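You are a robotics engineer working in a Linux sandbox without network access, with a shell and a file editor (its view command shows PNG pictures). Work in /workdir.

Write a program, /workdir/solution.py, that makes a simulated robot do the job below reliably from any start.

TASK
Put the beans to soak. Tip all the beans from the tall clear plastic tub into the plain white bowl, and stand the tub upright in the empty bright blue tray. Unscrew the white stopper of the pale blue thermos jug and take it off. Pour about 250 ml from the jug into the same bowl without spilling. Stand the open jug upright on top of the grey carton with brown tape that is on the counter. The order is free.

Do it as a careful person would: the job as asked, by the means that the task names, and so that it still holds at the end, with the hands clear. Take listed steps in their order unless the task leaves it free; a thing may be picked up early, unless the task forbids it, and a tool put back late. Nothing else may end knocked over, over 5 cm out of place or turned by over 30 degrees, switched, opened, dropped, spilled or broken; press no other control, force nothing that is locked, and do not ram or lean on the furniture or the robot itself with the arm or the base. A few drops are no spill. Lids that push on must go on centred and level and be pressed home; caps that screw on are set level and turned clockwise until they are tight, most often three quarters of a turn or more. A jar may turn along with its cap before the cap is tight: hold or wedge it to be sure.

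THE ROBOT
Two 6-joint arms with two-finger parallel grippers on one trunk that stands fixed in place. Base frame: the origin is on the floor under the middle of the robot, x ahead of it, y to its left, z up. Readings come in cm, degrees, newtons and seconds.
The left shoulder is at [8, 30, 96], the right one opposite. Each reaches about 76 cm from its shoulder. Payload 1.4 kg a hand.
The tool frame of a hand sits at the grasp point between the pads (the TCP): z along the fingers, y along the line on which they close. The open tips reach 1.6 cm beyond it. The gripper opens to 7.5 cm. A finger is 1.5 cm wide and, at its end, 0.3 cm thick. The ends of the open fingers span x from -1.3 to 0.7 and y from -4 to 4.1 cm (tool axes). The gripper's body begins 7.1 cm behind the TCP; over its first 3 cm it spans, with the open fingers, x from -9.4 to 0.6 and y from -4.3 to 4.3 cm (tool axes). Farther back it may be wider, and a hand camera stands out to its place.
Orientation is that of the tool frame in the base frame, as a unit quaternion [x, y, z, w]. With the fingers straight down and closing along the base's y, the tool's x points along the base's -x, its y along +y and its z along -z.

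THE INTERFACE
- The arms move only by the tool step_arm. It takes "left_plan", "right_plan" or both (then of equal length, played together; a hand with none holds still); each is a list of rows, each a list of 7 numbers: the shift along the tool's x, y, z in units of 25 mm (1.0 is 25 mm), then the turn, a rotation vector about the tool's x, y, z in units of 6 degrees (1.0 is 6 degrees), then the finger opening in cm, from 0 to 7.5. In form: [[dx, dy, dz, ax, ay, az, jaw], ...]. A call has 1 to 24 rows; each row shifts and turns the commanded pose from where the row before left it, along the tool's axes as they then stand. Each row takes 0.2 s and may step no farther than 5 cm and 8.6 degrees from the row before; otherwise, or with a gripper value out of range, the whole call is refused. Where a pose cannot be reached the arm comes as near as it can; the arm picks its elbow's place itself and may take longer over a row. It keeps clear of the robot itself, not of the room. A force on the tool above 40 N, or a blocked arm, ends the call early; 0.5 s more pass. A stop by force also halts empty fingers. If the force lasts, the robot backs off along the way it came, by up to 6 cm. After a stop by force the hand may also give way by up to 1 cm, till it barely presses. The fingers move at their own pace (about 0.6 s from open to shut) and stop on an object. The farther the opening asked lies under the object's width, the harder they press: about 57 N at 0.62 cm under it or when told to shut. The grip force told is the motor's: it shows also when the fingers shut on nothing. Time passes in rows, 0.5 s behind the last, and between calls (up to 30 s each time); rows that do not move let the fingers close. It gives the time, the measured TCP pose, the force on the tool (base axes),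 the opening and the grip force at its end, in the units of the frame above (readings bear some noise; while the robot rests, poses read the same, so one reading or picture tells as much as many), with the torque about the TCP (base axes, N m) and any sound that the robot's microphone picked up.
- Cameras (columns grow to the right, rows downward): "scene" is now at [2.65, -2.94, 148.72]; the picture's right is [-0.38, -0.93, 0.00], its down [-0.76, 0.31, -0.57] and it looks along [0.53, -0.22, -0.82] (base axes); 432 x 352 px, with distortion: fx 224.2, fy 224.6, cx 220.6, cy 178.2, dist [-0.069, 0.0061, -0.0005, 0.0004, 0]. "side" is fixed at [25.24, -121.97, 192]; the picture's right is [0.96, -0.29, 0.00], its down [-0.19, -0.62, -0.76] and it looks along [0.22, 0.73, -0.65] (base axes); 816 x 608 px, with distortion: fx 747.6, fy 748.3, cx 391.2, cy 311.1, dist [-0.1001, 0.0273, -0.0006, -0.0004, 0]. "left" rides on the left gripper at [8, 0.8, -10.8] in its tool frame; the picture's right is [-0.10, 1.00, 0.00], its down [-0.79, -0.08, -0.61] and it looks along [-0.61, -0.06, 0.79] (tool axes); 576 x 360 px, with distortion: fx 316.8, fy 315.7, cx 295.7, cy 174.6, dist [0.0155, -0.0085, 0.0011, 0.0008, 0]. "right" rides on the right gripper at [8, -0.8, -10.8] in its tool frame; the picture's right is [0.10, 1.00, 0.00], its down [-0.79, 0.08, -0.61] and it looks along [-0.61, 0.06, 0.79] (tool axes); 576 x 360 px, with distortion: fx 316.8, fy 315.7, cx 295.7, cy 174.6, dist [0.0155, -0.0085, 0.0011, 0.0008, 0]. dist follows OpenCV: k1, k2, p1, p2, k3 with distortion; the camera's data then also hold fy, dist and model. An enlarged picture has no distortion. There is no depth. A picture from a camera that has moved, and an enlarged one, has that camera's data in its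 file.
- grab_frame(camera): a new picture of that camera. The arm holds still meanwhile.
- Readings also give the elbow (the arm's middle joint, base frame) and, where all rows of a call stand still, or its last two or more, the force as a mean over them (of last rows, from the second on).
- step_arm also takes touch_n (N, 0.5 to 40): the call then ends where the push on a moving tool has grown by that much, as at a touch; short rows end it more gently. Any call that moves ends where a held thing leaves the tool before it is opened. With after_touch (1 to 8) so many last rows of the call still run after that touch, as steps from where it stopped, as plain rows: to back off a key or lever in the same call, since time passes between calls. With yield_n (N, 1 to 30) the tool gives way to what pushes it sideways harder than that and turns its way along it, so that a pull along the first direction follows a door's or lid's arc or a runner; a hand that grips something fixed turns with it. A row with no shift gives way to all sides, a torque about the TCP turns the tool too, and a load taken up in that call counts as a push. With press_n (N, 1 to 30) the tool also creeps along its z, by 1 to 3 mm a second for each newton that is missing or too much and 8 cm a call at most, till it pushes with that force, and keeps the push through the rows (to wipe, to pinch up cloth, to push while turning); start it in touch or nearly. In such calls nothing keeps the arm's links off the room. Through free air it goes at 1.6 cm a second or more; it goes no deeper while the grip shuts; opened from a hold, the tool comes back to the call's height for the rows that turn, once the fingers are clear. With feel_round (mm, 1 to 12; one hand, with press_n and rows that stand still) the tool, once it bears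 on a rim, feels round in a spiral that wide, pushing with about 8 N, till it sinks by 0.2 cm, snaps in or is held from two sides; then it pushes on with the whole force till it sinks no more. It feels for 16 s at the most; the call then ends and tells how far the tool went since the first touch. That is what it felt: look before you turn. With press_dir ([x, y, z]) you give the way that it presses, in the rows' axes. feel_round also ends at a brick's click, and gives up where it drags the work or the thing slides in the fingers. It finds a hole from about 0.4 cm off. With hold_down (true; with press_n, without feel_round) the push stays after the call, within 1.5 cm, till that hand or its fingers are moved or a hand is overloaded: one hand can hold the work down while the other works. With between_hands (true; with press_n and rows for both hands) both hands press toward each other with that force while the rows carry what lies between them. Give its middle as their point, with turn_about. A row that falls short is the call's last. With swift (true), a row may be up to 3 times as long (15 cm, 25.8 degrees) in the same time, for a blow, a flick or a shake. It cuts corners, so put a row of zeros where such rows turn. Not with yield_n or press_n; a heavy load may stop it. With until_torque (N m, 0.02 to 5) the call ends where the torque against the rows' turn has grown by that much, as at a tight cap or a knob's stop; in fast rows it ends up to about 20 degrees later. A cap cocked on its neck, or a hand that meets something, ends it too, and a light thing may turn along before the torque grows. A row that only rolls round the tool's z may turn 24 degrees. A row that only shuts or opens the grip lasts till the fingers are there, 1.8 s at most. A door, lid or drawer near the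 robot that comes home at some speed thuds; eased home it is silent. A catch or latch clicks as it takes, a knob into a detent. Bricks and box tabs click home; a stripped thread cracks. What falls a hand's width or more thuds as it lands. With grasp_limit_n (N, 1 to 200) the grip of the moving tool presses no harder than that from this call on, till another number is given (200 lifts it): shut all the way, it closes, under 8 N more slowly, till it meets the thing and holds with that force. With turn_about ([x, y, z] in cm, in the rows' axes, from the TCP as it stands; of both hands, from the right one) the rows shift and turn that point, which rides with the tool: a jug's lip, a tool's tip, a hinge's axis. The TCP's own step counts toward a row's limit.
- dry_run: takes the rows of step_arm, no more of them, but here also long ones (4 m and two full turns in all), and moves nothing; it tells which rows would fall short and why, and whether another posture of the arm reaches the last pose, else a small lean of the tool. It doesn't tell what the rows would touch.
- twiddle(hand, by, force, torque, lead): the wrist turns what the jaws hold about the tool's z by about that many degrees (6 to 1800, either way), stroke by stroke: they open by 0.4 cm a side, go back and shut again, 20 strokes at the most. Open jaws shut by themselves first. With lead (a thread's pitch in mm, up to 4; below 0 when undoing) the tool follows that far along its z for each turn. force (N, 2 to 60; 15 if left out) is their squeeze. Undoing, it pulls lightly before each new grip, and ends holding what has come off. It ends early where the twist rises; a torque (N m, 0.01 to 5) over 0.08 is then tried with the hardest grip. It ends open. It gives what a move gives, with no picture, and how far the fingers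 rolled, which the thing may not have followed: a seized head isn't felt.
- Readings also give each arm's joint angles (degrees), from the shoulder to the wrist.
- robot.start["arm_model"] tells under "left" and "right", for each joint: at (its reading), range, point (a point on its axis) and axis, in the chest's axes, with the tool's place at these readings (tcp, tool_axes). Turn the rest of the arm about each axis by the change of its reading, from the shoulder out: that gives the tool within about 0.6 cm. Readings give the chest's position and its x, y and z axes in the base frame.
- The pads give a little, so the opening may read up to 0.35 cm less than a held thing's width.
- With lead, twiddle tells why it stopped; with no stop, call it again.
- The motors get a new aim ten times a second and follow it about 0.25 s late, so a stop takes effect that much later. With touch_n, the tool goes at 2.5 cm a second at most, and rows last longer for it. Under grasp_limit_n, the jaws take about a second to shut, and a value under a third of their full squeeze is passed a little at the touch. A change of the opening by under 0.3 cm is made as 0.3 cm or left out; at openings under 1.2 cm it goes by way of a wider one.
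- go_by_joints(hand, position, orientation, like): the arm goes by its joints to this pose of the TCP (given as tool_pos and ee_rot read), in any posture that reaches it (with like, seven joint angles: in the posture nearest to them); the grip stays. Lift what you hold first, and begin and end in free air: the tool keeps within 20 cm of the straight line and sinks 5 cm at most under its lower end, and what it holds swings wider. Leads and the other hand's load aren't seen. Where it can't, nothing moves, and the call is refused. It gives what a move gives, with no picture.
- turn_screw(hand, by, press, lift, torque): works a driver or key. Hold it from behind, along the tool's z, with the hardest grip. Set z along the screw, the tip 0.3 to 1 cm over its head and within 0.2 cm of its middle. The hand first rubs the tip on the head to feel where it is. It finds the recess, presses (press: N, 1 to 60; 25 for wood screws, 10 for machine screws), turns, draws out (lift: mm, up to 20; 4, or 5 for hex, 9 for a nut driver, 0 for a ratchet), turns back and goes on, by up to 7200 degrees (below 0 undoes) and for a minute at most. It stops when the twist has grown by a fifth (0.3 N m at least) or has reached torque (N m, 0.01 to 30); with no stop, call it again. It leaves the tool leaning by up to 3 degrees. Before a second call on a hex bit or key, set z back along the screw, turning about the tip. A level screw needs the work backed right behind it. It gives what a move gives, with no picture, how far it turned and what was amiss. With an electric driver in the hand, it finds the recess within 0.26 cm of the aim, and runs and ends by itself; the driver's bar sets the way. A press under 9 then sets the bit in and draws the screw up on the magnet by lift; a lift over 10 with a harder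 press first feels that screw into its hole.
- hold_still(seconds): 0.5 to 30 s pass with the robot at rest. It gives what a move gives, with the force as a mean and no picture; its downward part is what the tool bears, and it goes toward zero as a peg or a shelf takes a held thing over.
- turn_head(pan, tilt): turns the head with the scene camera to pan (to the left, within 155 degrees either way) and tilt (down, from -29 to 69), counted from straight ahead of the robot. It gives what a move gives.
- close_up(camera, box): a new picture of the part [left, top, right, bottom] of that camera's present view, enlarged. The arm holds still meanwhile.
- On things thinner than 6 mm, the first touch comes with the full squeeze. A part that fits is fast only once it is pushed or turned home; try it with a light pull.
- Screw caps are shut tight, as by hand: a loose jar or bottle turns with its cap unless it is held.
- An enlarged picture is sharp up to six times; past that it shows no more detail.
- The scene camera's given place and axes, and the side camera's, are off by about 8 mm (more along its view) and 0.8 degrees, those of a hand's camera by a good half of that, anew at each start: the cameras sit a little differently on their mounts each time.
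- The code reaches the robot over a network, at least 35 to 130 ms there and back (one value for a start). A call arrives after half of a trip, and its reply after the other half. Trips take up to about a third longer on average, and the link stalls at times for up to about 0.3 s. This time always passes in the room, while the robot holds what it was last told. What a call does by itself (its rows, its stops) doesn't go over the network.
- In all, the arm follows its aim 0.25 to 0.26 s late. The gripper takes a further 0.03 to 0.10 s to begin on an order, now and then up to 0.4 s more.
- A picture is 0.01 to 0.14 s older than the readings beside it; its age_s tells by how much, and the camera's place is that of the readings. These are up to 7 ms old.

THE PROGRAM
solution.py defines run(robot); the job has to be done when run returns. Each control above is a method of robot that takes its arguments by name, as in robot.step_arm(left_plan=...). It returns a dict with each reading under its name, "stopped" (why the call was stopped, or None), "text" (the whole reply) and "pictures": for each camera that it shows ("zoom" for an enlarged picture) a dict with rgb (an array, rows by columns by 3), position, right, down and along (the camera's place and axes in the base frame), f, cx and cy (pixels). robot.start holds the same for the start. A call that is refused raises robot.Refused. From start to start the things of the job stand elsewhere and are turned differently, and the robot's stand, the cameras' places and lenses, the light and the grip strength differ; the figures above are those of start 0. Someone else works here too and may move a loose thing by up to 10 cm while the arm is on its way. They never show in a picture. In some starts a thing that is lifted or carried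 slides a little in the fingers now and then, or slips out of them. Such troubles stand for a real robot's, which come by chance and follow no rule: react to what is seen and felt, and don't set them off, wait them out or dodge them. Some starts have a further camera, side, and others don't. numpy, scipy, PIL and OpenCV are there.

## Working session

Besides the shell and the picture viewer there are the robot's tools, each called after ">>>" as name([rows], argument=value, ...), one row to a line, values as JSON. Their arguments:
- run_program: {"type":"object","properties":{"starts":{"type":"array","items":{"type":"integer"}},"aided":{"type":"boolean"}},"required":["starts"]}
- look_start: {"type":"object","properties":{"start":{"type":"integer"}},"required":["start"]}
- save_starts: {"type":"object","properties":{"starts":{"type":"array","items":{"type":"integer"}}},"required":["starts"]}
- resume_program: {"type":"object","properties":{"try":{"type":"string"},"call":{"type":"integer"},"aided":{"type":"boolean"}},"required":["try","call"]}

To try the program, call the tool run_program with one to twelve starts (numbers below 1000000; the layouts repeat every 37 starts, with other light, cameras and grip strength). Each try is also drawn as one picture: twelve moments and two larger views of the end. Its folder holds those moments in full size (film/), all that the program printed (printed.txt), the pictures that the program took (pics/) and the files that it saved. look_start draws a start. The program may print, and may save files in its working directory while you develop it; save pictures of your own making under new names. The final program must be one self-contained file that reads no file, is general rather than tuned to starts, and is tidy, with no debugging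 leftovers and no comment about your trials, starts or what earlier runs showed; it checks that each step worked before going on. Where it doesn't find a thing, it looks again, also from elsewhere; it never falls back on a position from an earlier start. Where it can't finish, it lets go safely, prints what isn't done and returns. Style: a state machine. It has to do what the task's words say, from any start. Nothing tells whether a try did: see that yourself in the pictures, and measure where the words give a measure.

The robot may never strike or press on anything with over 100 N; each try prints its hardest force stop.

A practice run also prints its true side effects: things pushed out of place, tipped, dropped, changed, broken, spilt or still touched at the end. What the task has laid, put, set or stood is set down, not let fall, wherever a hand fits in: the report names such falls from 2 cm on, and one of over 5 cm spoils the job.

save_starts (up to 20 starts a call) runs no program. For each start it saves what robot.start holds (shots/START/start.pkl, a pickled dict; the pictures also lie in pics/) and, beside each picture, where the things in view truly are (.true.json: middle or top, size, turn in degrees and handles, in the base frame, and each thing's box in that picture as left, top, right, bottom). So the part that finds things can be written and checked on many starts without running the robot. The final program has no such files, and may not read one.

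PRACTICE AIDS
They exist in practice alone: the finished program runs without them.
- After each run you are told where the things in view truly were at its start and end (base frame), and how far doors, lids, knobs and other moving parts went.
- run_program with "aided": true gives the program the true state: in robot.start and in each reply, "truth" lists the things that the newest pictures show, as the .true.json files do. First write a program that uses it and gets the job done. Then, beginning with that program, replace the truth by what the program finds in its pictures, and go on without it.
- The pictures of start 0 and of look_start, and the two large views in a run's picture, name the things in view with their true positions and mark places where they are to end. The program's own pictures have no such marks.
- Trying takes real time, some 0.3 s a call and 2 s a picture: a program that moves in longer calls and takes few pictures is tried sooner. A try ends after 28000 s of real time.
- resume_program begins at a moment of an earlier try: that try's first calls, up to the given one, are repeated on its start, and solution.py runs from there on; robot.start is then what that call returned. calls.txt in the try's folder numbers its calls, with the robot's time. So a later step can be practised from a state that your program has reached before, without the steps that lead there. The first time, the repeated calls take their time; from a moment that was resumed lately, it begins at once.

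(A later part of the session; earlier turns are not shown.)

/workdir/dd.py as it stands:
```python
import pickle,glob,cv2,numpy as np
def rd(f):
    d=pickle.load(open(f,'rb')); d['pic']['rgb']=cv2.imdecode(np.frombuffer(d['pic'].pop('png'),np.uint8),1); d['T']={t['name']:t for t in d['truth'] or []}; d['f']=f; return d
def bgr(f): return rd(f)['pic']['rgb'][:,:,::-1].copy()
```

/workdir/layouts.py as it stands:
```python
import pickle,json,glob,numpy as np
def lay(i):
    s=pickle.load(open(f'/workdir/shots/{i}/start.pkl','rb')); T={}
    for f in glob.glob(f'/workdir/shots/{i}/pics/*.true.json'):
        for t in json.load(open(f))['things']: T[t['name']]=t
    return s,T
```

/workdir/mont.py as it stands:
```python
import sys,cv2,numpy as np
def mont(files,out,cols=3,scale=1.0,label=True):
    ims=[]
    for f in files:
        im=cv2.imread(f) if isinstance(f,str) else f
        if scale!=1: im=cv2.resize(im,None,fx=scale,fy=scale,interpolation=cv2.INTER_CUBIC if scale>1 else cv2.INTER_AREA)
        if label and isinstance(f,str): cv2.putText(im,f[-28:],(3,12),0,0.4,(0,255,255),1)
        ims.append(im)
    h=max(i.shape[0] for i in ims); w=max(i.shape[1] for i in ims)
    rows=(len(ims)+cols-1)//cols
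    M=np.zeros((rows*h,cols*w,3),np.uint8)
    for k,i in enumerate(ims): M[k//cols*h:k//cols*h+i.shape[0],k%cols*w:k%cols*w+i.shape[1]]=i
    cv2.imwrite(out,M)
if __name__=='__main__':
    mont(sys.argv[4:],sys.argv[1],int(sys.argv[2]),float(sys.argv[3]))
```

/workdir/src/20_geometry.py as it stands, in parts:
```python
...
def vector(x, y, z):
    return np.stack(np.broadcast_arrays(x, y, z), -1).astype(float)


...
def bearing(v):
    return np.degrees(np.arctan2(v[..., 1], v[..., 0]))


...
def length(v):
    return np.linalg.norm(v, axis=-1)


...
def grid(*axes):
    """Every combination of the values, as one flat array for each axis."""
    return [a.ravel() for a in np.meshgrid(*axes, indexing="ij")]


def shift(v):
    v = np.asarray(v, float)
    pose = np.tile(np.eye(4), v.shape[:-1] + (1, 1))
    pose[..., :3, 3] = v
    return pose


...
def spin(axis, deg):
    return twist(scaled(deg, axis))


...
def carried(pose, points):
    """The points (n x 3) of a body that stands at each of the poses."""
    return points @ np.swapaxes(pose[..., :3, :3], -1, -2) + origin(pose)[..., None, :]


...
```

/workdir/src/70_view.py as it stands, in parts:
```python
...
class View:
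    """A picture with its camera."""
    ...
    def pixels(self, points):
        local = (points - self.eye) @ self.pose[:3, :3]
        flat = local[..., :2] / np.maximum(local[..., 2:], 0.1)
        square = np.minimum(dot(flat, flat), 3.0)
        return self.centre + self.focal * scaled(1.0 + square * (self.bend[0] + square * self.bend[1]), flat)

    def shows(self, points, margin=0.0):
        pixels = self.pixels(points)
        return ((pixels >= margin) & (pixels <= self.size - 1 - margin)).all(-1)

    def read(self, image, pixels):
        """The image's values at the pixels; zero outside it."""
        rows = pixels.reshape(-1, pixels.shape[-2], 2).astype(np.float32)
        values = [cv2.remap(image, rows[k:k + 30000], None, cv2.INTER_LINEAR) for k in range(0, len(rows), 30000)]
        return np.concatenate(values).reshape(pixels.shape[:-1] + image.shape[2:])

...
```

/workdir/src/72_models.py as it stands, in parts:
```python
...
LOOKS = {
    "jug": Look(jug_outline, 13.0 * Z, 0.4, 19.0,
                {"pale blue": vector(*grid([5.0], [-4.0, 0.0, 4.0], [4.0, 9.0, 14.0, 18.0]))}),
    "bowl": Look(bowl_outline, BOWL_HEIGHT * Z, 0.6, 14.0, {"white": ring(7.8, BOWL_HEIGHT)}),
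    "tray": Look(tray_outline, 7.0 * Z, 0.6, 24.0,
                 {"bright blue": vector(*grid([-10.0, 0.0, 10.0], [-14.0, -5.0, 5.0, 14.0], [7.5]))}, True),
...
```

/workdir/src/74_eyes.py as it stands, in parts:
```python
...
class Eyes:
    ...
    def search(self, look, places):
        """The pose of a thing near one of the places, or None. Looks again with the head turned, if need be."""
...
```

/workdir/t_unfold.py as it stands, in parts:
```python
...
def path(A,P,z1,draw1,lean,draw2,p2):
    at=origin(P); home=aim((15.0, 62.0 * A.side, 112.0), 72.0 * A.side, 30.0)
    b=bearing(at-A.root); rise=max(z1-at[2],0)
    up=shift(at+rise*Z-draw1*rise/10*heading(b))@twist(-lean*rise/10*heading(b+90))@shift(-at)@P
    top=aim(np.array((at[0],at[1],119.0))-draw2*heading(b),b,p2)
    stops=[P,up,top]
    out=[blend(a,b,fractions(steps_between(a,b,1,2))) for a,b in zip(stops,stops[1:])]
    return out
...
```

View /tmp/pm.png

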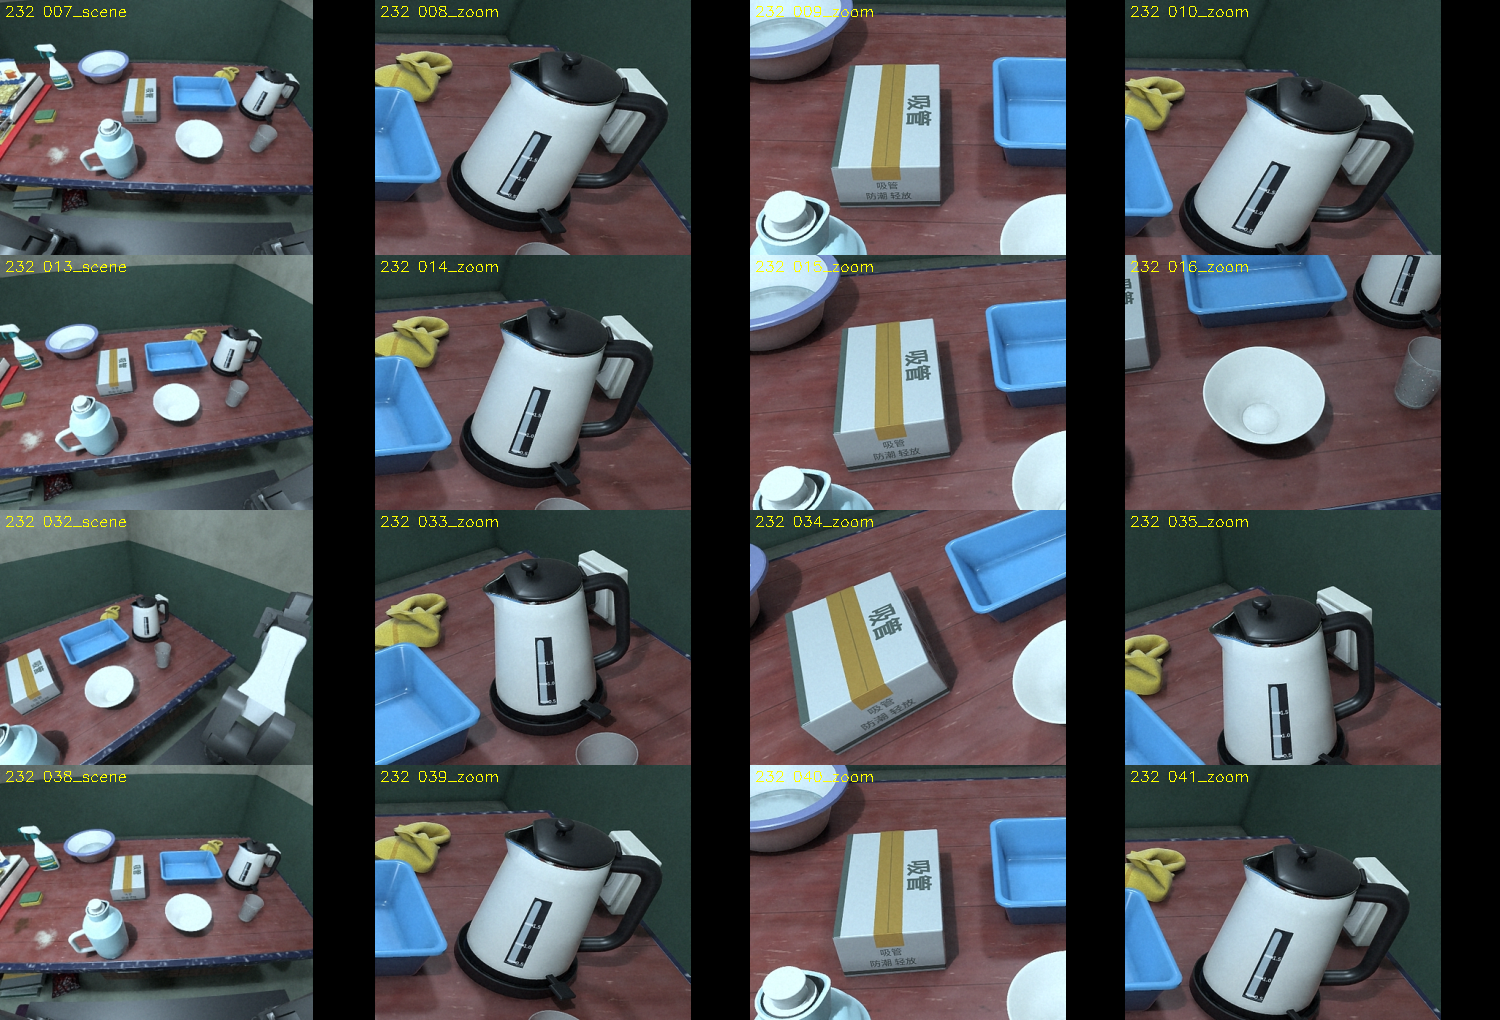

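```bash
cd /workdir; cat vis.py | head -60; cat src/70_view* | head -80; ls runs/042_start232 | head; ls shots/0; ls shots/0/* | head -20
```

```text
import glob,pickle,cv2,numpy as np,time
np.set_printoptions(precision=2,suppress=True,linewidth=200)
src=''.join(open(f).read() for n in (10,20,30,40,50,70,72,74,95) for f in glob.glob(f'/workdir/src/{n}_*.py'))
exec(compile(src,'all','exec'))
from dd import rd
from mont import mont
from layouts import lay
def draw(view,items,s=1,dots=False):
    im=cv2.resize(np.clip(view.rgb,0,255).astype(np.uint8)[:,:,::-1],None,fx=s,fy=s,interpolation=cv2.INTER_CUBIC).copy()
    for pose,model,col in items:
        o=model(carried(inverse(pose),view.eye[None])[0]) if callable(model) else model
        a,b=[(view.pixels(carried(pose,o[:,k]))+.5)*s-.5 for k in (0,1)]
        for p,q in zip(a,b):
            p,q=p+(q-p)*.25,p+(q-p)*.75
            if abs(p).max()<5000: cv2.line(im,tuple(np.round(p*16).astype(int)),tuple(np.round(q*16).astype(int)),col,1,cv2.LINE_AA,4)
    return im
def label(im,t):
    cv2.putText(im,t,(3,14),0,.45,(0,0,0),3); cv2.putText(im,t,(3,14),0,.45,(0,255,255),1); return im
def vw(f):
    d=rd(f); v=View(d['pic'],d['mount']); h=d['tag'].split('_')[0]
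    if h in d['arms']: v.eye-=d['arms'][h]['bias']
    return d,v
def ff(run,*ns): return [glob.glob(f'/workdir/runs/{run}/data/{n:03d}_*')[0] for n in ns]
def world(run,n=None):
    """things and eyes as charted in the survey of that run"""
    fs=sorted(glob.glob(f'/workdir/runs/{run}/data/*wide*'))
    for f in fs:
        d,v=vw(f)
        if d['things']: break
    e=Eyes.__new__(Eyes); e.wide=v; e.face=lambda p:None
    th={n:Thing(*t) for n,t in d['things'].items()}; e.chart(th); return th,e
def room(th,e,*skip): return [s for n,t in th.items() if n not in skip for s in solids_of(n,t)]+e.clutter
# ---------------------------------------------------------------- pictures, and fitting outlines to them

class View:
    """A picture with its camera."""

    def __init__(self, picture, mount=np.eye(4)):
        self.rgb = np.asarray(picture["rgb"], np.float32)
        self.pose = shift(picture["position"])
        self.pose[:3, :3] = np.transpose([picture[name] for name in ("right", "down", "along")])
        self.pose = self.pose @ mount
        self.eye = origin(self.pose)
        self.focal = np.array([picture["f"], picture.get("fy", picture["f"])])
        self.centre = np.array([picture["cx"], picture["cy"]])
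        self.bend = picture.get("dist", (0.0, 0.0))[:2]
        self.size = np.array(self.rgb.shape[1::-1])
        self.fields = {}

    def pixels(self, points):
        local = (points - self.eye) @ self.pose[:3, :3]
        flat = local[..., :2] / np.maximum(local[..., 2:], 0.1)
        square = np.minimum(dot(flat, flat), 3.0)
        return self.centre + self.focal * scaled(1.0 + square * (self.bend[0] + square * self.bend[1]), flat)

    def shows(self, points, margin=0.0):
        pixels = self.pixels(points)
        return ((pixels >= margin) & (pixels <= self.size - 1 - margin)).all(-1)

    def read(self, image, pixels):
        """The image's values at the pixels; zero outside it."""
        rows = pixels.reshape(-1, pixels.shape[-2], 2).astype(np.float32)
        values = [cv2.remap(image, rows[k:k + 30000], None, cv2.INTER_LINEAR) for k in range(0, len(rows), 30000)]
        return np.concatenate(values).reshape(pixels.shape[:-1] + image.shape[2:])

    def brightness(self, points):
        return self.read(self.rgb, self.pixels(points)).mean((-2, -1))

    def edges(self, blur):
        """Thin edges as vectors at twice the angle of their normals, blurred; about 1 long on a clear edge."""
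        if not self.fields:
            tone = cv2.GaussianBlur(np.log(self.rgb + 25.0), (0, 0), 1.0)
            down, right = np.gradient(tone, axis=(0, 1))
            field = ((right + 1j * down) ** 2).sum(-1)
            power, normal = abs(field).astype(np.float32), np.exp(0.5j * np.angle(field))
            here = np.dstack(np.meshgrid(*map(np.arange, self.size)))
            step = np.dstack([normal.real, normal.imag])
            crest = power >= np.maximum(self.read(power, here + step), self.read(power, here - step))
            field *= crest / (power + 0.02 ** 2)
            self.fields[0.0] = np.dstack([field.real, field.imag]).astype(np.float32)
        if blur not in self.fields:
            self.fields[blur] = cv2.GaussianBlur(self.fields[0.0], (0, 0), blur) * 2.5 * blur
        return self.fields[blur]

    def eye_of(self, pose):
        """Where the camera is in the frame of a thing at that pose."""
        return carried(inverse(pose), self.eye[None])[0]

    def match(self, poses, outline, blur, unseen=0.0):
        """For each pose, the share of the outline that lies on edges. What is out of the picture counts as unseen."""
        starts, ends = (self.pixels(carried(poses, outline[:, k])) for k in (0, 1))
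        middles, (right, down) = (starts + ends) / 2, np.moveaxis(ends - starts, -1, 0)
        field = self.read(self.edges(blur), middles)
        agreement = (field[..., 0] * (down ** 2 - right ** 2) - 2.0 * field[..., 1] * right * down)
        agreement = np.clip(agreement / (right ** 2 + down ** 2 + 1e-9), -0.2, 1.0)
        return np.where(((middles >= 0) & (middles <= self.size - 1)).all(-1), agreement, unseen).mean(-1)

    def fit(self, model, pose, spread, pivot=(0.0, 0.0, 0.0), doubt=0.01, unseen=0.0):
        """The pose near the given one at which the model's outline matches best, and that match.

        The spread says how far to search: three shifts, then three turns about the pivot, in the model's axes.
        The doubt is how much better a pose has to match that lies a whole spread away.
        """
        def posed(steps):
            return pose @ shift(steps[..., :3]) @ about(pivot, twist(steps[..., 3:]))

        spread, dice = np.asarray(spread, float), np.random.default_rng(0)
        reach = self.focal[0] * spread[:3].max() / length(carried(pose, np.array([pivot]))[0] - self.eye)
        trials = dice.uniform(-1.0, 1.0, (4000, 6)) * [1.0, 1.0, 1.0, 0.5, 0.5, 0.5]
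        best = np.zeros((1, 6))
        for blur in np.geomspace(max(reach / 9.0, 1.5), 1.2, 6).round(1).repeat(2):
            outline = model(self.eye_of(posed(best[0] * spread)))
calls.txt
film
film.png
pics
printed.txt
solution.py
pics
start.pkl
shots/0/start.pkl

shots/0/pics:
000_left.json
000_left.png
000_left.true.json
000_right.json
000_right.png
000_right.true.json
000_scene.json
000_scene.png
000_scene.true.json
000_side.json
000_side.png
000_side.true.json
```

```bash
cd /workdir; grep -n "likeness\|brightness(" src/*.py src/* 2>/dev/null | sort -u | cut -c1-170; python - <<'E'
import cv2,numpy as np
im=cv2.imread('/workdir/runs/042_start232/pics/007_scene.png')[:,:,::-1].astype(float)
def t(x,y):
    r,g,b=np.log(im[y-2:y+3,x-2:x+3].mean((0,1))+5); return im[y-2:y+3,x-2:x+3].mean((0,1)).round(),round(b-r,2),round(g-r,2),round((r+g+b)/3,2)
s=432/313
for n,(x,y) in dict(jug=(120,160),jug2=(112,150),kettle=(255,100),kettle2=(272,100),carton=(132,95),bowl=(200,130),counter=(160,160),tray=(205,90)).items(): print(n,t(int(x*s),int(y*s)))
E
```

```text
src/70_view.py:34:    def brightness(self, points):
src/72_models.py:169:def likeness(view, colour):
src/74_eyes.py:190:        mask = (likeness(view, "counter") > 0.1).astype(np.uint8)
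src/74_eyes.py:217:        return np.mean(view.brightness(carried(mouth, disc(1.9, JUG_LIP[2]))[:, None]) < 80.0) > 0.25
src/74_eyes.py:244:        floor = view.brightness(foot + disc(4.0, 3.5)[:, None])
src/74_eyes.py:245:        return np.mean(floor < 0.5 * view.brightness(foot + ring(8.3, 7.4, 36))) > 0.15
src/74_eyes.py:252:        beans = view.read(likeness(view, "beans"), view.pixels(carried(mouth, disc(radius - 0.8, height)))) > 0.3
src/74_eyes.py:32:    scores -= 12.0 * np.log(view.brightness(carried(poses, SPOUT_GAP)) + 20.0)
src/74_eyes.py:50:    blue = cv2.resize(likeness(view, "pale blue"), None, fx=0.25, fy=0.25, interpolation=cv2.INTER_AREA)
src/74_eyes.py:7:    scores = np.mean([view.read(likeness(view, colour), view.pixels(carried(poses, points))).mean(-1)
jug (array([120., 165., 183.]), np.float64(0.4), np.float64(0.31), np.float64(5.07))
jug2 (array([208., 254., 254.]), np.float64(0.2), np.float64(0.2), np.float64(5.49))
kettle (array([194., 218., 230.]), np.float64(0.17), np.float64(0.11), np.float64(5.39))
kettle2 (array([161., 178., 185.]), np.float64(0.14), np.float64(0.1), np.float64(5.19))
carton (array([199., 231., 247.]), np.float64(0.21), np.float64(0.15), np.float64(5.44))
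bowl (array([225., 253., 254.]), np.float64(0.12), np.float64(0.11), np.float64(5.52))
counter (array([142., 111., 115.]), np.float64(-0.2), np.float64(-0.23), np.float64(4.84))
tray (array([ 84., 157., 226.]), np.float64(0.96), np.float64(0.6), np.float64(5.0))
```

```bash
cd /workdir; cat layouts.py | head -30; cat > /tmp/cast.py <<'E'
import sys,json,re; sys.path.insert(0,'/tmp'); sys.path.insert(0,'/workdir')
from vis import *
def load(p):
    d=json.load(open(p[:-3]+'json')); d=dict(d.get('camera_data',d)); d['rgb']=cv2.imread(p)[:,:,::-1]; return View(d)
def allstarts():
    S={}
    for p in glob.glob('/workdir/runs/*_start*/pics/000_scene.png'):
        m=re.search(r'_start(\d+)/',p)
        if m: S[int(m.group(1))]=p
    for p in glob.glob('/workdir/shots/*/pics/000_scene.png'): S[int(p.split('/')[3])]=p
    return dict(sorted(S.items()))
def tones(rgb):
    r,g,b=np.moveaxis(np.log(rgb+5.),-1,0); return np.stack([b-r,g-r,(r+g+b)/3],-1)
if __name__=='__main__':
    S=allstarts(); print(len(S)); print(lay(0) if callable(lay) else lay[0])
E
python /tmp/cast.py
```

```text
import pickle,json,glob,numpy as np
def lay(i):
    s=pickle.load(open(f'/workdir/shots/{i}/start.pkl','rb')); T={}
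    for f in glob.glob(f'/workdir/shots/{i}/pics/*.true.json'):
        for t in json.load(open(f))['things']: T[t['name']]=t
    return s,T
113
({'stopped': None, 'text': 't: 0.0\nleft_tool_pos: [39.54, 30.37, 88.86]\nleft_ee_rot: [0.0, 1.0, 0.004, -0.002]\nleft_wrist_force: [-0.9, 0.6, 0.3]\nleft_wrist_torque: [-0.02, 0.01, -0.02]\nleft_opening: 7.5\nleft_finger_force: 0.1\nleft_joint angles: [-0.3, 26.4, 0.0, 93.0, 60.9, 90.5, -0.3]\nleft_elbow: [19.72, 30.09, 119.6]\nright_tool_pos: [24.32, -60.34, 88.63]\nright_ee_rot: [0.002, 1.0, -0.003, -0.002]\nright_wrist_force: [0.5, -0.2, -1.7]\nright_wrist_torque: [-0.03, -0.01, 0.0]\nright_opening: 7.5\nright_finger_force: 0.1\nright_joint angles: [-53.1, 26.2, 0.0, 93.8, 59.9, 90.3, -52.8]\nright_elbow: [14.2, -40.91, 119.68]\nchest position: [0.0, -0.03, 96.01]\nchest axes: [[1.0, 0.0, 0.0], [0.0, 1.0, 0.0], [0.0, 0.0, 1.0]]\nhead pan, tilt: [-22.0, 54.9]', 't': 0.0, 'left_tool_pos': [39.54, 30.37, 88.86], 'left_ee_rot': [0.0, 1.0, 0.004, -0.002], 'left_wrist_force': [-0.9, 0.6, 0.3], 'left_wrist_torque': [-0.02, 0.01, -0.02], 'left_opening': 7.5, 'left_finger_force': 0.1, 'left_joint angles': [-0.3, 26.4, 0.0, 93.0, 60.9, 90.5, -0.3], 'left_elbow': [19.72, 30.09, 119.6], 'right_tool_pos': [24.32, -60.34, 88.63], 'right_ee_rot': [0.002, 1.0, -0.003, -0.002], 'right_wrist_force': [0.5, -0.2, -1.7], 'right_wrist_torque': [-0.03, -0.01, 0.0], 'right_opening': 7.5, 'right_finger_force': 0.1, 'right_joint angles': [-53.1, 26.2, 0.0, 93.8, 59.9, 90.3, -52.8], 'right_elbow': [14.2, -40.91, 119.68], 'chest position': [0.0, -0.03, 96.01], 'chest axes': [[1.0, 0.0, 0.0], [0.0, 1.0, 0.0], [0.0, 0.0, 1.0]], 'head pan, tilt': [-22.0, 54.9], 'pictures': {'scene': {'position': array([  2.65,  -2.94, 148.72]), 'right': array([-0.38, -0.93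,  0.  ]), 'down': array([-0.76,  0.31, -0.57]), 'along': array([ 0.53, -0.22, -0.82]), 'f': 224.2, 'cx': 220.6, 'cy': 178.2, 'fy': 224.6, 'dist': array([-0.07,  0.01, -0.  ,  0.  ,  0.  ]), 'model': 'radial', 'age_s': 0.021, 'rgb': array([[[126, 128, 117],
        [128, 130, 119],
        [130, 131, 122],
        ...,
        [135, 137, 125],
        [136, 139, 128],
        [132, 136, 123]],

       [[129, 132, 120],
        [129, 131, 121],
        [129, 132, 121],
        ...,
        [134, 137, 126],
        [135, 138, 127],
        [133, 137, 125]],

       [[127, 129, 118],
        [128, 131, 121],
        [129, 132, 122],
        ...,
        [134, 136, 126],
        [134, 136, 126],
        [135, 137, 126]],

       ...,

       [[159, 166, 168],
        [149, 156, 157],
        [146, 153, 155],
        ...,
        [ 88,  97,  88],
        [ 89,  98,  89],
        [ 88,  97,  88]],

       [[213, 220, 223],
        [168, 175, 176],
        [152, 160, 161],
        ...,
        [ 88,  98,  89],
        [ 89,  98,  89],
        [ 89,  97,  90]],

       [[228, 235, 240],
        [242, 249, 254],
        [206, 214, 216],
        ...,
        [ 86,  96,  88],
        [ 88,  97,  89],
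        [ 88,  97,  91]]], shape=(352, 432, 3), dtype=uint8)}, 'right': {'position': array([ 16.34, -61.08,  99.45]), 'right': array([-0.09,  1.  , -0.  ]), 'down': array([0.79, 0.08, 0.61]), 'along': array([ 0.61,  0.05, -0.79]), 'f': 316.8, 'cx': 295.7, 'cy': 174.6, 'fy': 315.7, 'dist': array([ 0.02, -0.01,  0.  ,  0.  ,  0.  ]), 'model': 'radial', 'age_s': 0.041, 'rgb': array([[[100, 109,  99],
        [102, 109, 101],
        [100, 107, 101],
        ...,
        [ 53,  57,  57],
        [ 54,  57,  55],
        [ 66,  70,  69]],

       [[100, 109,  97],
        [ 96, 107,  98],
        [100, 110, 100],
        ...,
        [ 53,  58,  55],
        [ 71,  74,  72],
        [ 77,  80,  79]],

       [[ 97, 107,  96],
        [ 94, 104,  95],
        [ 98, 108,  99],
        ...,
        [ 85,  90,  85],
        [ 77,  83,  77],
        [ 74,  81,  75]],

       ...,

       [[ 68,  92,  82],
        [ 68,  91,  81],
        [ 70,  90,  80],
        ...,
        [ 59,  47,  43],
        [ 60,  47,  43],
        [ 60,  48,  44]],

       [[ 64,  87,  77],
        [ 68,  91,  79],
        [ 69,  90,  80],
        ...,
        [ 61,  48,  46],
        [ 61,  47,  46],
        [ 62,  46,  45]],

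       [[ 69,  90,  83],
        [ 64,  86,  78],
        [ 64,  85,  75],
        ...,
        [ 62,  49,  46],
        [ 62,  49,  48],
        [ 63,  50,  49]]], shape=(360, 576, 3), dtype=uint8)}, 'left': {'position': array([31.69, 31.03, 99.63]), 'right': array([0.1 , 1.  , 0.01]), 'down': array([ 0.79, -0.08,  0.61]), 'along': array([ 0.61, -0.05, -0.79]), 'f': 316.8, 'cx': 295.7, 'cy': 174.6, 'fy': 315.7, 'dist': array([ 0.02, -0.01,  0.  ,  0.  ,  0.  ]), 'model': 'radial', 'age_s': 0.027, 'rgb': array([[[166, 110, 105],
        [166, 108, 102],
        [169, 110, 103],
        ...,
        [154,  84,  80],
        [156,  84,  79],
        [154,  82,  76]],

       [[166, 109, 104],
        [169, 111, 105],
        [166, 109, 102],
        ...,
        [152,  83,  76],
        [149,  80,  72],
        [148,  78,  71]],

       [[166, 109, 104],
        [166, 107, 101],
        [164, 108, 101],
        ...,
        [150,  81,  73],
        [147,  79,  70],
        [148,  79,  72]],

       ...,

       [[154, 150, 149],
        [155, 151, 149],
        [154, 150, 149],
        ...,
        [118, 117, 116],
        [116, 120, 115],
        [124, 127, 122]],

       [[159, 152, 153],
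        [155, 151, 148],
        [155, 152, 150],
        ...,
        [117, 119, 116],
        [129, 136, 128],
        [149, 157, 146]],

       [[155, 150, 154],
        [152, 149, 149],
        [153, 148, 149],
        ...,
        [126, 130, 125],
        [148, 157, 148],
        [165, 180, 164]]], shape=(360, 576, 3), dtype=uint8)}, 'side': {'position': array([  25.24, -121.97,  192.  ]), 'right': array([ 0.96, -0.29,  0.  ]), 'down': array([-0.19, -0.62, -0.76]), 'along': array([ 0.22,  0.73, -0.65]), 'f': 747.6, 'cx': 391.2, 'cy': 311.1, 'fy': 748.3, 'dist': array([-0.1 ,  0.03, -0.  , -0.  ,  0.  ]), 'model': 'radial', 'age_s': 0.022, 'rgb': array([[[166, 173, 177],
        [167, 175, 179],
        [170, 177, 182],
        ...,
        [108, 109, 101],
        [108, 109, 100],
        [109, 109, 101]],

       [[161, 167, 172],
        [162, 169, 175],
        [166, 173, 179],
        ...,
        [110, 111, 102],
        [110, 111, 101],
        [110, 111, 102]],

       [[156, 163, 167],
        [158, 164, 169],
        [161, 167, 174],
        ...,
        [110, 111, 102],
        [110, 111, 101],
        [110, 112, 103]],

       ...,

       [[126, 137, 127],
        [125, 137, 127],
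        [125, 136, 126],
        ...,
        [ 71,  78,  72],
        [ 71,  78,  72],
        [ 72,  79,  72]],

       [[126, 137, 127],
        [125, 137, 126],
        [125, 138, 127],
        ...,
        [ 71,  78,  70],
        [ 72,  79,  72],
        [ 70,  78,  71]],

       [[127, 138, 128],
        [125, 137, 126],
        [124, 137, 126],
        ...,
        [ 72,  78,  71],
        [ 71,  77,  72],
        [ 71,  77,  72]]], shape=(608, 816, 3), dtype=uint8)}}, 'arm_model': {'left': {'at': [-0.35, 26.4, 0.0, 92.98, 60.86, 90.47, -0.33], 'range': [[-148.0, 173.0], [-88.0, 118.0], [0.0, 0.0], [2.0, 175.0], [-88.0, 88.0], [2.0, 178.0], [-118.0, 118.0]], 'point': [[6.0, 30.0, -4.09], [8.0, 30.01, 0.0], [8.0, 30.01, 0.0], [19.74, 30.08, 23.65], [44.03, 30.23, 16.86], [47.95, 30.26, 9.44], [43.98, 30.26, 5.93]], 'axis': [[0.0, 0.0, -1.0], [-0.0061, 1.0, 0.0], [0.0, 0.0, 0.0], [-0.0061, 1.0, 0.0], [-0.0061, 1.0, 0.0], [1.0, 0.0061, -0.0042], [0.0042, -0.0081, 1.0]], 'slides': [False, False, False, False, False, False, False], 'tcp': [39.53, 30.36, -7.15], 'tool_axes': [[-1.0, -0.0003, 0.0042], [-0.0003, 1.0, 0.0081], [-0.0042, 0.0081, -1.0]]}, 'right': {'at': [-53.06, 26.18, 0.0, 93.77, 59.92, 90.33, -52.84], 'range': [[-148.0, 173.0], [-88.0, 118.0], [0.0, 0.0], [2.0, 175.0], [-88.0, 88.0], [2.0, 178.0], [-118.0, 118.0]], 'point': [[6.0, -30.0, -4.09], [7.2, -31.6, 0.0], [7.2, -31.6, 0.0], [14.21, -40.91, 23.69], [28.76, -60.27, 16.66], [31.15, -63.44, 9.27], [28.76, -60.3, 5.73]], 'axis': [[0.0, 0.0, 1.0], [0.7992, 0.601, 0.0], [0.0, 0.0, 0.0], [0.7992, 0.601, 0.0], [0.7992, 0.601, 0.0], [-0.601, 0.7992, -0.0022], [-0.0032, -0.0052, -1.0]], 'slides': [False, False, False, False, False, False, False], 'tcp': [24.32, -60.35, -7.36], 'tool_axes': [[-1.0, 0.0037,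 0.0032], [0.0037, 1.0, -0.0052], [-0.0032, -0.0052, -1.0]]}}}, {'bean tub': {'name': 'bean tub', 'centre': [39.2, -58.2, 90.5], 'size': [7.6, 7.4, 11.0], 'yaw': 23.0, 'tilt': 0, 'foot_top_z': [85.0, 96.0]}, 'noodle bowl': {'name': 'noodle bowl', 'centre': [48.4, -33.1, 89.2], 'size': [19.0, 18.7, 8.5], 'yaw': -16.0, 'tilt': 0, 'foot_top_z': [85.0, 93.5]}, 'blue tray': {'name': 'blue tray', 'top': [86.9, -23.8, 85.3], 'size': [17.9, 25.0], 'yaw': 86.0}, 'thermos jug': {'name': 'thermos jug', 'centre': [45.4, 3.0, 97.1], 'size': [19.0, 13.0, 24.2], 'yaw': 108.0, 'tilt': 0, 'foot_top_z': [85.0, 109.2], 'handles': [[42.9, 11.0, 96.8]]}, 'spare straw carton': {'name': 'spare straw carton', 'centre': [67.1, 8.0, 89.5], 'size': [26.0, 16.0, 9.0], 'yaw': -101.0, 'tilt': 0, 'foot_top_z': [85.0, 94.0], 'box': [-6, 315, 223, 362]}, 'bag drawer': {'name': 'bag drawer', 'centre': [50.7, 54.0, 70.5], 'handles': [[30.0, 54.0, 73.0]], 'moves': 'slides', 'axis': [-1.0, 0.0, 0.0], 'now': 0.0, 'shut_open': [0.0, 33.0]}, 'sponge': {'name': 'sponge', 'centre': [62.0, 53.0, 86.6], 'corners': [[65.6, 49.0, 85.3], [64.3, 57.9, 85.3], [58.4, 57.0, 86.7], [59.7, 48.1, 87.9]], 'top_z': 88.2, 'box': [571, 303, 599, 363]}, 'tool drawer': {'name': 'tool drawer', 'centre': [50.6, -53.8, 70.4], 'handles': [[30.0, -53.7, 73.0]], 'moves': 'slides', 'axis': [-1.0, 0.0, 0.0], 'now': 0.0, 'shut_open': [0.0, 33.0]}, 'stock drawer': {'name': 'stock drawer', 'centre': [50.6, 2.7, 70.4], 'handles': [[30.0, 2.8, 73.0]], 'moves': 'slides', 'axis': [-1.0, 0.0, 0.0], 'now': 0.0, 'shut_open': [0.0, 33.0]}, 'thermos stopper': {'name': 'thermos stopper', 'centre': [46.3, 0.2, 109.3], 'size': [4.9, 4.9, 4.6], 'yaw': 108.0, 'tilt': 0, 'foot_top_z': [107.0, 111.6]}, 'kettle switch': {'name': 'kettle switch', 'centre': [61.6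, -60.2, 88.8], 'handles': [[61.1, -60.3, 89.2]], 'moves': 'turns', 'axis': [0.17, -0.99, 0.0], 'pivot': [65.5, -59.5, 88.8], 'now': 0.0, 'shut_open': [0.0, 14.0]}})
```

>>> save_starts(starts=[1000,1001,1002,1003,1004,1005,1006,1007,1008,1009,1010,1011,1012,1013,1014,1015,1016,1017,1018,1019])

```text
shots/1000: start.pkl, pics/000_scene.true.json, pics/000_right.true.json, pics/000_left.true.json, pics/000_side.true.json
shots/1001: start.pkl, pics/000_scene.true.json, pics/000_right.true.json, pics/000_left.true.json, pics/000_side.true.json
shots/1002: start.pkl, pics/000_scene.true.json, pics/000_right.true.json, pics/000_left.true.json, pics/000_side.true.json
shots/1003: start.pkl, pics/000_scene.true.json, pics/000_right.true.json, pics/000_left.true.json, pics/000_side.true.json
shots/1004: start.pkl, pics/000_scene.true.json, pics/000_right.true.json, pics/000_left.true.json, pics/000_side.true.json
shots/1005: start.pkl, pics/000_scene.true.json, pics/000_right.true.json, pics/000_left.true.json, pics/000_side.true.json
shots/1006: start.pkl, pics/000_scene.true.json, pics/000_right.true.json, pics/000_left.true.json, pics/000_side.true.json
shots/1007: start.pkl, pics/000_scene.true.json, pics/000_right.true.json, pics/000_left.true.json, pics/000_side.true.json
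shots/1008: start.pkl, pics/000_scene.true.json, pics/000_right.true.json, pics/000_left.true.json, pics/000_side.true.json
shots/1009: start.pkl, pics/000_scene.true.json, pics/000_right.true.json, pics/000_left.true.json, pics/000_side.true.json
shots/1010: start.pkl, pics/000_scene.true.json, pics/000_right.true.json, pics/000_left.true.json, pics/000_side.true.json
shots/1011: start.pkl, pics/000_scene.true.json, pics/000_right.true.json, pics/000_left.true.json, pics/000_side.true.json
shots/1012: start.pkl, pics/000_scene.true.json, pics/000_right.true.json, pics/000_left.true.json, pics/000_side.true.json
shots/1013: start.pkl, pics/000_scene.true.json, pics/000_right.true.json, pics/000_left.true.json, pics/000_side.true.json
shots/1014: start.pkl, pics/000_scene.true.json, pics/000_right.true.json, pics/000_left.true.json, pics/000_side.true.json
shots/1015: start.pkl, pics/000_scene.true.json, pics/000_right.true.json, pics/000_left.true.json, pics/000_side.true.json
shots/1016: start.pkl, pics/000_scene.true.json, pics/000_right.true.json, pics/000_left.true.json, pics/000_side.true.json
shots/1017: start.pkl, pics/000_scene.true.json, pics/000_right.true.json, pics/000_left.true.json, pics/000_side.true.json
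shots/1018: start.pkl, pics/000_scene.true.json, pics/000_right.true.json, pics/000_left.true.json, pics/000_side.true.json
shots/1019: start.pkl, pics/000_scene.true.json, pics/000_right.true.json, pics/000_left.true.json, pics/000_side.true.json
```

>>> save_starts(starts=[1020,1021,1022,1023,1024,1025,1026,1027,1028,1029,1030,1031,1032,1033,1034,1035,1036,1037,1038,1039])

```text
shots/1020: start.pkl, pics/000_scene.true.json, pics/000_right.true.json, pics/000_left.true.json, pics/000_side.true.json
shots/1021: start.pkl, pics/000_scene.true.json, pics/000_right.true.json, pics/000_left.true.json, pics/000_side.true.json
shots/1022: start.pkl, pics/000_scene.true.json, pics/000_right.true.json, pics/000_left.true.json, pics/000_side.true.json
shots/1023: start.pkl, pics/000_scene.true.json, pics/000_right.true.json, pics/000_left.true.json, pics/000_side.true.json
shots/1024: start.pkl, pics/000_scene.true.json, pics/000_right.true.json, pics/000_left.true.json, pics/000_side.true.json
shots/1025: start.pkl, pics/000_scene.true.json, pics/000_right.true.json, pics/000_left.true.json, pics/000_side.true.json
shots/1026: start.pkl, pics/000_scene.true.json, pics/000_right.true.json, pics/000_left.true.json, pics/000_side.true.json
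shots/1027: start.pkl, pics/000_scene.true.json, pics/000_right.true.json, pics/000_left.true.json, pics/000_side.true.json
shots/1028: start.pkl, pics/000_scene.true.json, pics/000_right.true.json, pics/000_left.true.json, pics/000_side.true.json
shots/1029: start.pkl, pics/000_scene.true.json, pics/000_right.true.json, pics/000_left.true.json, pics/000_side.true.json
shots/1030: start.pkl, pics/000_scene.true.json, pics/000_right.true.json, pics/000_left.true.json, pics/000_side.true.json
shots/1031: start.pkl, pics/000_scene.true.json, pics/000_right.true.json, pics/000_left.true.json, pics/000_side.true.json
shots/1032: start.pkl, pics/000_scene.true.json, pics/000_right.true.json, pics/000_left.true.json, pics/000_side.true.json
shots/1033: start.pkl, pics/000_scene.true.json, pics/000_right.true.json, pics/000_left.true.json, pics/000_side.true.json
shots/1034: start.pkl, pics/000_scene.true.json, pics/000_right.true.json, pics/000_left.true.json, pics/000_side.true.json
shots/1035: start.pkl, pics/000_scene.true.json, pics/000_right.true.json, pics/000_left.true.json, pics/000_side.true.json
shots/1036: start.pkl, pics/000_scene.true.json, pics/000_right.true.json, pics/000_left.true.json, pics/000_side.true.json
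shots/1037: start.pkl, pics/000_scene.true.json, pics/000_right.true.json, pics/000_left.true.json, pics/000_side.true.json
shots/1038: start.pkl, pics/000_scene.true.json, pics/000_right.true.json, pics/000_left.true.json, pics/000_side.true.json
shots/1039: start.pkl, pics/000_scene.true.json, pics/000_right.true.json, pics/000_left.true.json, pics/000_side.true.json
```

```bash
cd /workdir; cat > /tmp/c2.py <<'E'
from cast import *
import pickle
S=allstarts(); L={i:lay(i)[1] for i in range(37)}
rows=[]
for n,p in S.items():
    v=load(p); T=L[n%37]; t=tones(cv2.GaussianBlur(v.rgb,(0,0),.8))
    pl=vector(*grid(np.arange(31,90,1.5),np.arange(-60,55,1.5),[85.])); pl=pl[v.shows(pl)]
    c=v.read(t.astype(np.float32),v.pixels(pl)[None])[0]; cm=np.median(c,0)
    red=c[c[:,1]<np.percentile(c[:,1],50)]; cm2=np.median(red,0)
    out=[n,*cm,*cm2]
    # carton top
    k=T['spare straw carton']; P=shift((*k['centre'][:2],85.))@spin(Z,k['yaw']); q=carried(P,vector(*grid([-10.,-6,6,10],[-5.,5],[9.]))); q=q[v.shows(q)]
    out+=list(np.median(v.read(t.astype(np.float32),v.pixels(q)[None])[0],0)) if len(q)>2 else [np.nan]*3
    k=T['thermos stopper']; a=np.array((*k['centre'][:2],85.)); P=shift(a)@spin(Z,bearing(v.eye-a)); q=carried(P,LOOKS['jug'].patches['pale blue']); q=q[v.shows(q)]
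    out+=list(np.median(v.read(t.astype(np.float32),v.pixels(q)[None])[0],0)) if len(q)>5 else [np.nan]*3
    # bright unsaturated
    f=t.reshape(-1,3); m=(v.rgb.reshape(-1,3).max(-1)<250)&(abs(f[:,0])<.35)&(abs(f[:,1])<.28)&(f[:,2]>4.6)
    out+=list(np.median(f[m],0))
    rows.append(out)
R=np.array(rows); np.save('/tmp/R.npy',R)
print('n',len(R))
for name,i in (('counter',1),('red',4),('carton',7),('jug',10),('neutral',13)):
    print(name,'mean',np.nanmean(R[:,i:i+3],0),'sd',np.nanstd(R[:,i:i+3],0),'min',np.nanmin(R[:,i:i+3],0),'max',np.nanmax(R[:,i:i+3],0))
for a,i in (('counter',1),('red',4),('neutral',13)):
  for b,j in (('carton',7),('jug',10)):
    d=R[:,j:j+3]-R[:,i:i+3]; print(b,'-',a,np.nanmean(d,0),np.nanstd(d,0))
o=np.argsort(R[:,4]); print(R[o[:6]]); print(R[o[-10:]])
E
cd /tmp; python c2.py
```

```text
Traceback (most recent call last):
  File "/tmp/c2.py", line 14, in <module>
    k=T['thermos stopper']; a=np.array((*k['centre'][:2],85.)); P=shift(a)@spin(Z,bearing(v.eye-a)); q=carried(P,LOOKS['jug'].patches['pale blue']); q=q[v.shows(q)]
      ~^^^^^^^^^^^^^^^^^^^
KeyError: 'thermos stopper'
```

```bash
cd /tmp; python - <<'E'
s=open('c2.py').read()
s=s.replace("k=T['thermos stopper']; a=","k=T.get('thermos stopper',T.get('thermos jug',{'centre':[-100,0]})); a=").replace("k=T['spare straw carton']","k=T.get('spare straw carton',{'centre':[-100,0],'yaw':0})").replace("out+=list(np.median(v.read(t.astype(np.float32),v.pixels(q)[None])[0],0)) if len(q)>2 else","out+=list(np.median(v.read(t.astype(np.float32),v.pixels(q)[None])[0],0)) if len(q)>2 and k['centre'][0]>0 else").replace("if len(q)>5 else","if len(q)>5 and k['centre'][0]>0 else")
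open('c2.py','w').write(s)
E
python c2.py
```

```text
n 153
counter mean [-0.27 -0.24  4.68] sd [0.13 0.11 0.08] min [-0.49 -0.42  4.4 ] max [0.03 0.01 4.94]
red mean [-0.47 -0.42  4.59] sd [0.05 0.04 0.08] min [-0.6  -0.51  4.34] max [-0.27 -0.3   4.82]
carton mean [0.02 0.02 5.36] sd [0.06 0.03 0.13] min [-0.24 -0.13  4.62] max [0.22 0.15 5.56]
jug mean [0.13 0.12 5.06] sd [0.06 0.04 0.17] min [-0.05 -0.02  4.33] max [0.36 0.28 5.4 ]
neutral mean [-0.02  0.01  4.92] sd [0.05 0.02 0.06] min [-0.16 -0.06  4.79] max [0.17 0.13 5.12]
carton - counter [0.29 0.26 0.68] [0.12 0.11 0.11]
jug - counter [0.41 0.35 0.38] [0.12 0.11 0.14]
carton - red [0.49 0.45 0.77] [0.05 0.03 0.12]
jug - red [0.6  0.54 0.47] [0.05 0.05 0.14]
carton - neutral [0.03 0.02 0.44] [0.06 0.02 0.14]
jug - neutral [0.15 0.11 0.14] [0.05 0.03 0.17]
[[106.    -0.49  -0.38   4.59  -0.6   -0.49   4.51  -0.09  -0.03   5.25   0.04   0.07   5.14  -0.11  -0.03   4.86]
 [ 74.    -0.48  -0.4    4.58  -0.6   -0.51   4.5   -0.05  -0.02   5.34   0.07   0.08   5.13  -0.09  -0.05   4.87]
 [ 89.    -0.45  -0.3    4.63  -0.58  -0.44   4.51  -0.07   0.02   5.37  -0.     0.08   4.97  -0.09   0.     4.9 ]
 [  2.    -0.47  -0.4    4.66  -0.58  -0.51   4.58  -0.12  -0.06   5.33   0.06   0.06   5.06  -0.16  -0.06   4.86]
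 [ 71.    -0.46  -0.37   4.6   -0.58  -0.51   4.52  -0.04  -0.02   5.31   0.1    0.09   5.19  -0.05  -0.03   4.95]
 [  5.    -0.39  -0.28   4.7   -0.57  -0.47   4.61  -0.06  -0.02   5.42   0.04   0.07   5.13  -0.12  -0.04   4.92]]
[[  21.     -0.15   -0.13    4.59   -0.4    -0.36    4.57   -0.01    0.01    5.3    -0.01    0.      4.6     0.02    0.02    4.92]
 [  18.     -0.01   -0.02    4.58   -0.4    -0.37    4.52    0.06    0.05    5.08    0.09    0.06    4.78    0.04    0.03    4.91]
 [ 206.     -0.18   -0.16    4.59   -0.4    -0.37    4.58    0.03    0.03    5.49    0.01    0.      4.64   -0.03    0.01    4.87]
 [  14.     -0.01   -0.01    4.74   -0.4    -0.36    4.65    0.06    0.05    5.46    0.18    0.14    5.2    -0.06    0.02    4.89]
 [ 209.     -0.09   -0.11    4.7    -0.4    -0.37    4.6     0.07    0.05    5.41    0.17    0.14    5.06    0.04    0.03    4.94]
 [  29.     -0.04   -0.06    4.68   -0.39   -0.37    4.62    0.09    0.07    5.41    0.24    0.19    4.8     0.06    0.05    4.96]
 [  93.     -0.12   -0.11    4.69   -0.37   -0.36    4.58    0.1     0.07    5.3     0.23    0.17    5.15    0.06    0.05    4.87]
 [1013.      0.01   -0.01    4.74   -0.37   -0.35    4.65    0.09    0.06    5.47    0.22    0.17    5.19    0.05    0.05    4.9 ]
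 [  35.     -0.      0.01    4.64   -0.37   -0.34    4.47    0.07    0.06    5.39    0.09    0.07    4.79    0.01    0.03    4.87]
 [ 232.      0.03   -0.05    4.63   -0.27   -0.3     4.52    0.22    0.15    5.35    0.36    0.28    5.05    0.17    0.13    4.83]]
```

```bash
cd /tmp; cat > c3.py <<'E'
from cast import *
R=np.load('/tmp/R.npy'); S=allstarts()
def mad(d): d=d[np.isfinite(d).all(-1)]; m=np.median(d,0); return m,1.48*np.median(abs(d-m),0),np.percentile(abs(d-m),90,axis=0)
def est(t,rgb,lo,w,it):
    f=t.reshape(-1,3); f=f[(rgb.reshape(-1,3).max(-1)<250)&(f[:,2]>lo)][:,:2]; c=np.zeros(2)
    for _ in range(it): c=np.median(f[length(f-c)<w],0)
    return c
T={n:(lambda v:(tones(cv2.GaussianBlur(v.rgb,(0,0),.8)),v.rgb))(load(p)) for n,p in S.items()}
print('raw',mad(R[:,7:9]),mad(R[:,10:12]))
print('red',mad(R[:,7:9]-R[:,4:6]),mad(R[:,10:12]-R[:,4:6]))
for lo in (4.6,4.9,5.1,5.25):
  for w,it in ((.4,1),(.25,3),(.15,4)):
    E=np.array([est(*T[int(n)],lo,w,it) for n in R[:,0]])
    print(lo,w,'est',E.mean(0),E.std(0),'carton',*mad(R[:,7:9]-E),'jug',*mad(R[:,10:12]-E),'232',E[R[:,0]==232])
E
python c3.py
```

```text
raw (array([0.02, 0.03]), array([0.04, 0.02]), array([0.08, 0.04])) (array([0.14, 0.12]), array([0.05, 0.03]), array([0.08, 0.06]))
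red (array([0.5 , 0.45]), array([0.04, 0.03]), array([0.06, 0.05])) (array([0.61, 0.55]), array([0.04, 0.03]), array([0.07, 0.07]))
4.6 0.4 est [-0.02  0.01] [0.05 0.02] carton [0.03 0.02] [0.03 0.01] [0.09 0.02] jug [0.15 0.11] [0.04 0.02] [0.09 0.05] 232 [[0.17 0.13]]
4.6 0.25 est [-0.02  0.01] [0.05 0.02] carton [0.03 0.02] [0.03 0.01] [0.09 0.02] jug [0.15 0.11] [0.04 0.02] [0.1  0.05] 232 [[0.2  0.14]]
4.6 0.15 est [-0.02  0.01] [0.06 0.02] carton [0.03 0.02] [0.03 0.01] [0.09 0.02] jug [0.15 0.11] [0.04 0.02] [0.1  0.05] 232 [[0.2  0.14]]
4.9 0.4 est [0.   0.01] [0.04 0.02] carton [0.02 0.02] [0.01 0.01] [0.07 0.02] jug [0.14 0.11] [0.03 0.02] [0.08 0.05] 232 [[0.18 0.12]]
4.9 0.25 est [-0.    0.01] [0.05 0.02] carton [0.02 0.02] [0.01 0.01] [0.08 0.02] jug [0.14 0.11] [0.03 0.02] [0.09 0.05] 232 [[0.19 0.12]]
4.9 0.15 est [-0.    0.01] [0.05 0.02] carton [0.03 0.02] [0.01 0.01] [0.08 0.02] jug [0.14 0.11] [0.03 0.02] [0.09 0.05] 232 [[0.19 0.13]]
5.1 0.4 est [0.01 0.01] [0.03 0.02] carton [0.02 0.02] [0.01 0.01] [0.05 0.02] jug [0.13 0.11] [0.03 0.02] [0.06 0.05] 232 [[0.18 0.12]]
5.1 0.25 est [0.01 0.01] [0.04 0.02] carton [0.02 0.02] [0.01 0.01] [0.05 0.02] jug [0.13 0.11] [0.03 0.02] [0.06 0.05] 232 [[0.18 0.12]]
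5.1 0.15 est [0.01 0.01] [0.04 0.02] carton [0.02 0.02] [0.01 0.01] [0.05 0.03] jug [0.14 0.11] [0.03 0.02] [0.06 0.05] 232 [[0.19 0.12]]
5.25 0.4 est [0.01 0.01] [0.03 0.02] carton [0.02 0.02] [0.01 0.01] [0.04 0.03] jug [0.13 0.11] [0.03 0.02] [0.06 0.04] 232 [[0.19 0.12]]
5.25 0.25 est [0.01 0.01] [0.03 0.02] carton [0.02 0.02] [0.01 0.01] [0.04 0.03] jug [0.13 0.11] [0.03 0.02] [0.06 0.04] 232 [[0.19 0.13]]
5.25 0.15 est [0.01 0.01] [0.03 0.02] carton [0.02 0.02] [0.01 0.01] [0.04 0.03] jug [0.14 0.11] [0.03 0.02] [0.06 0.04] 232 [[0.19 0.13]]
```

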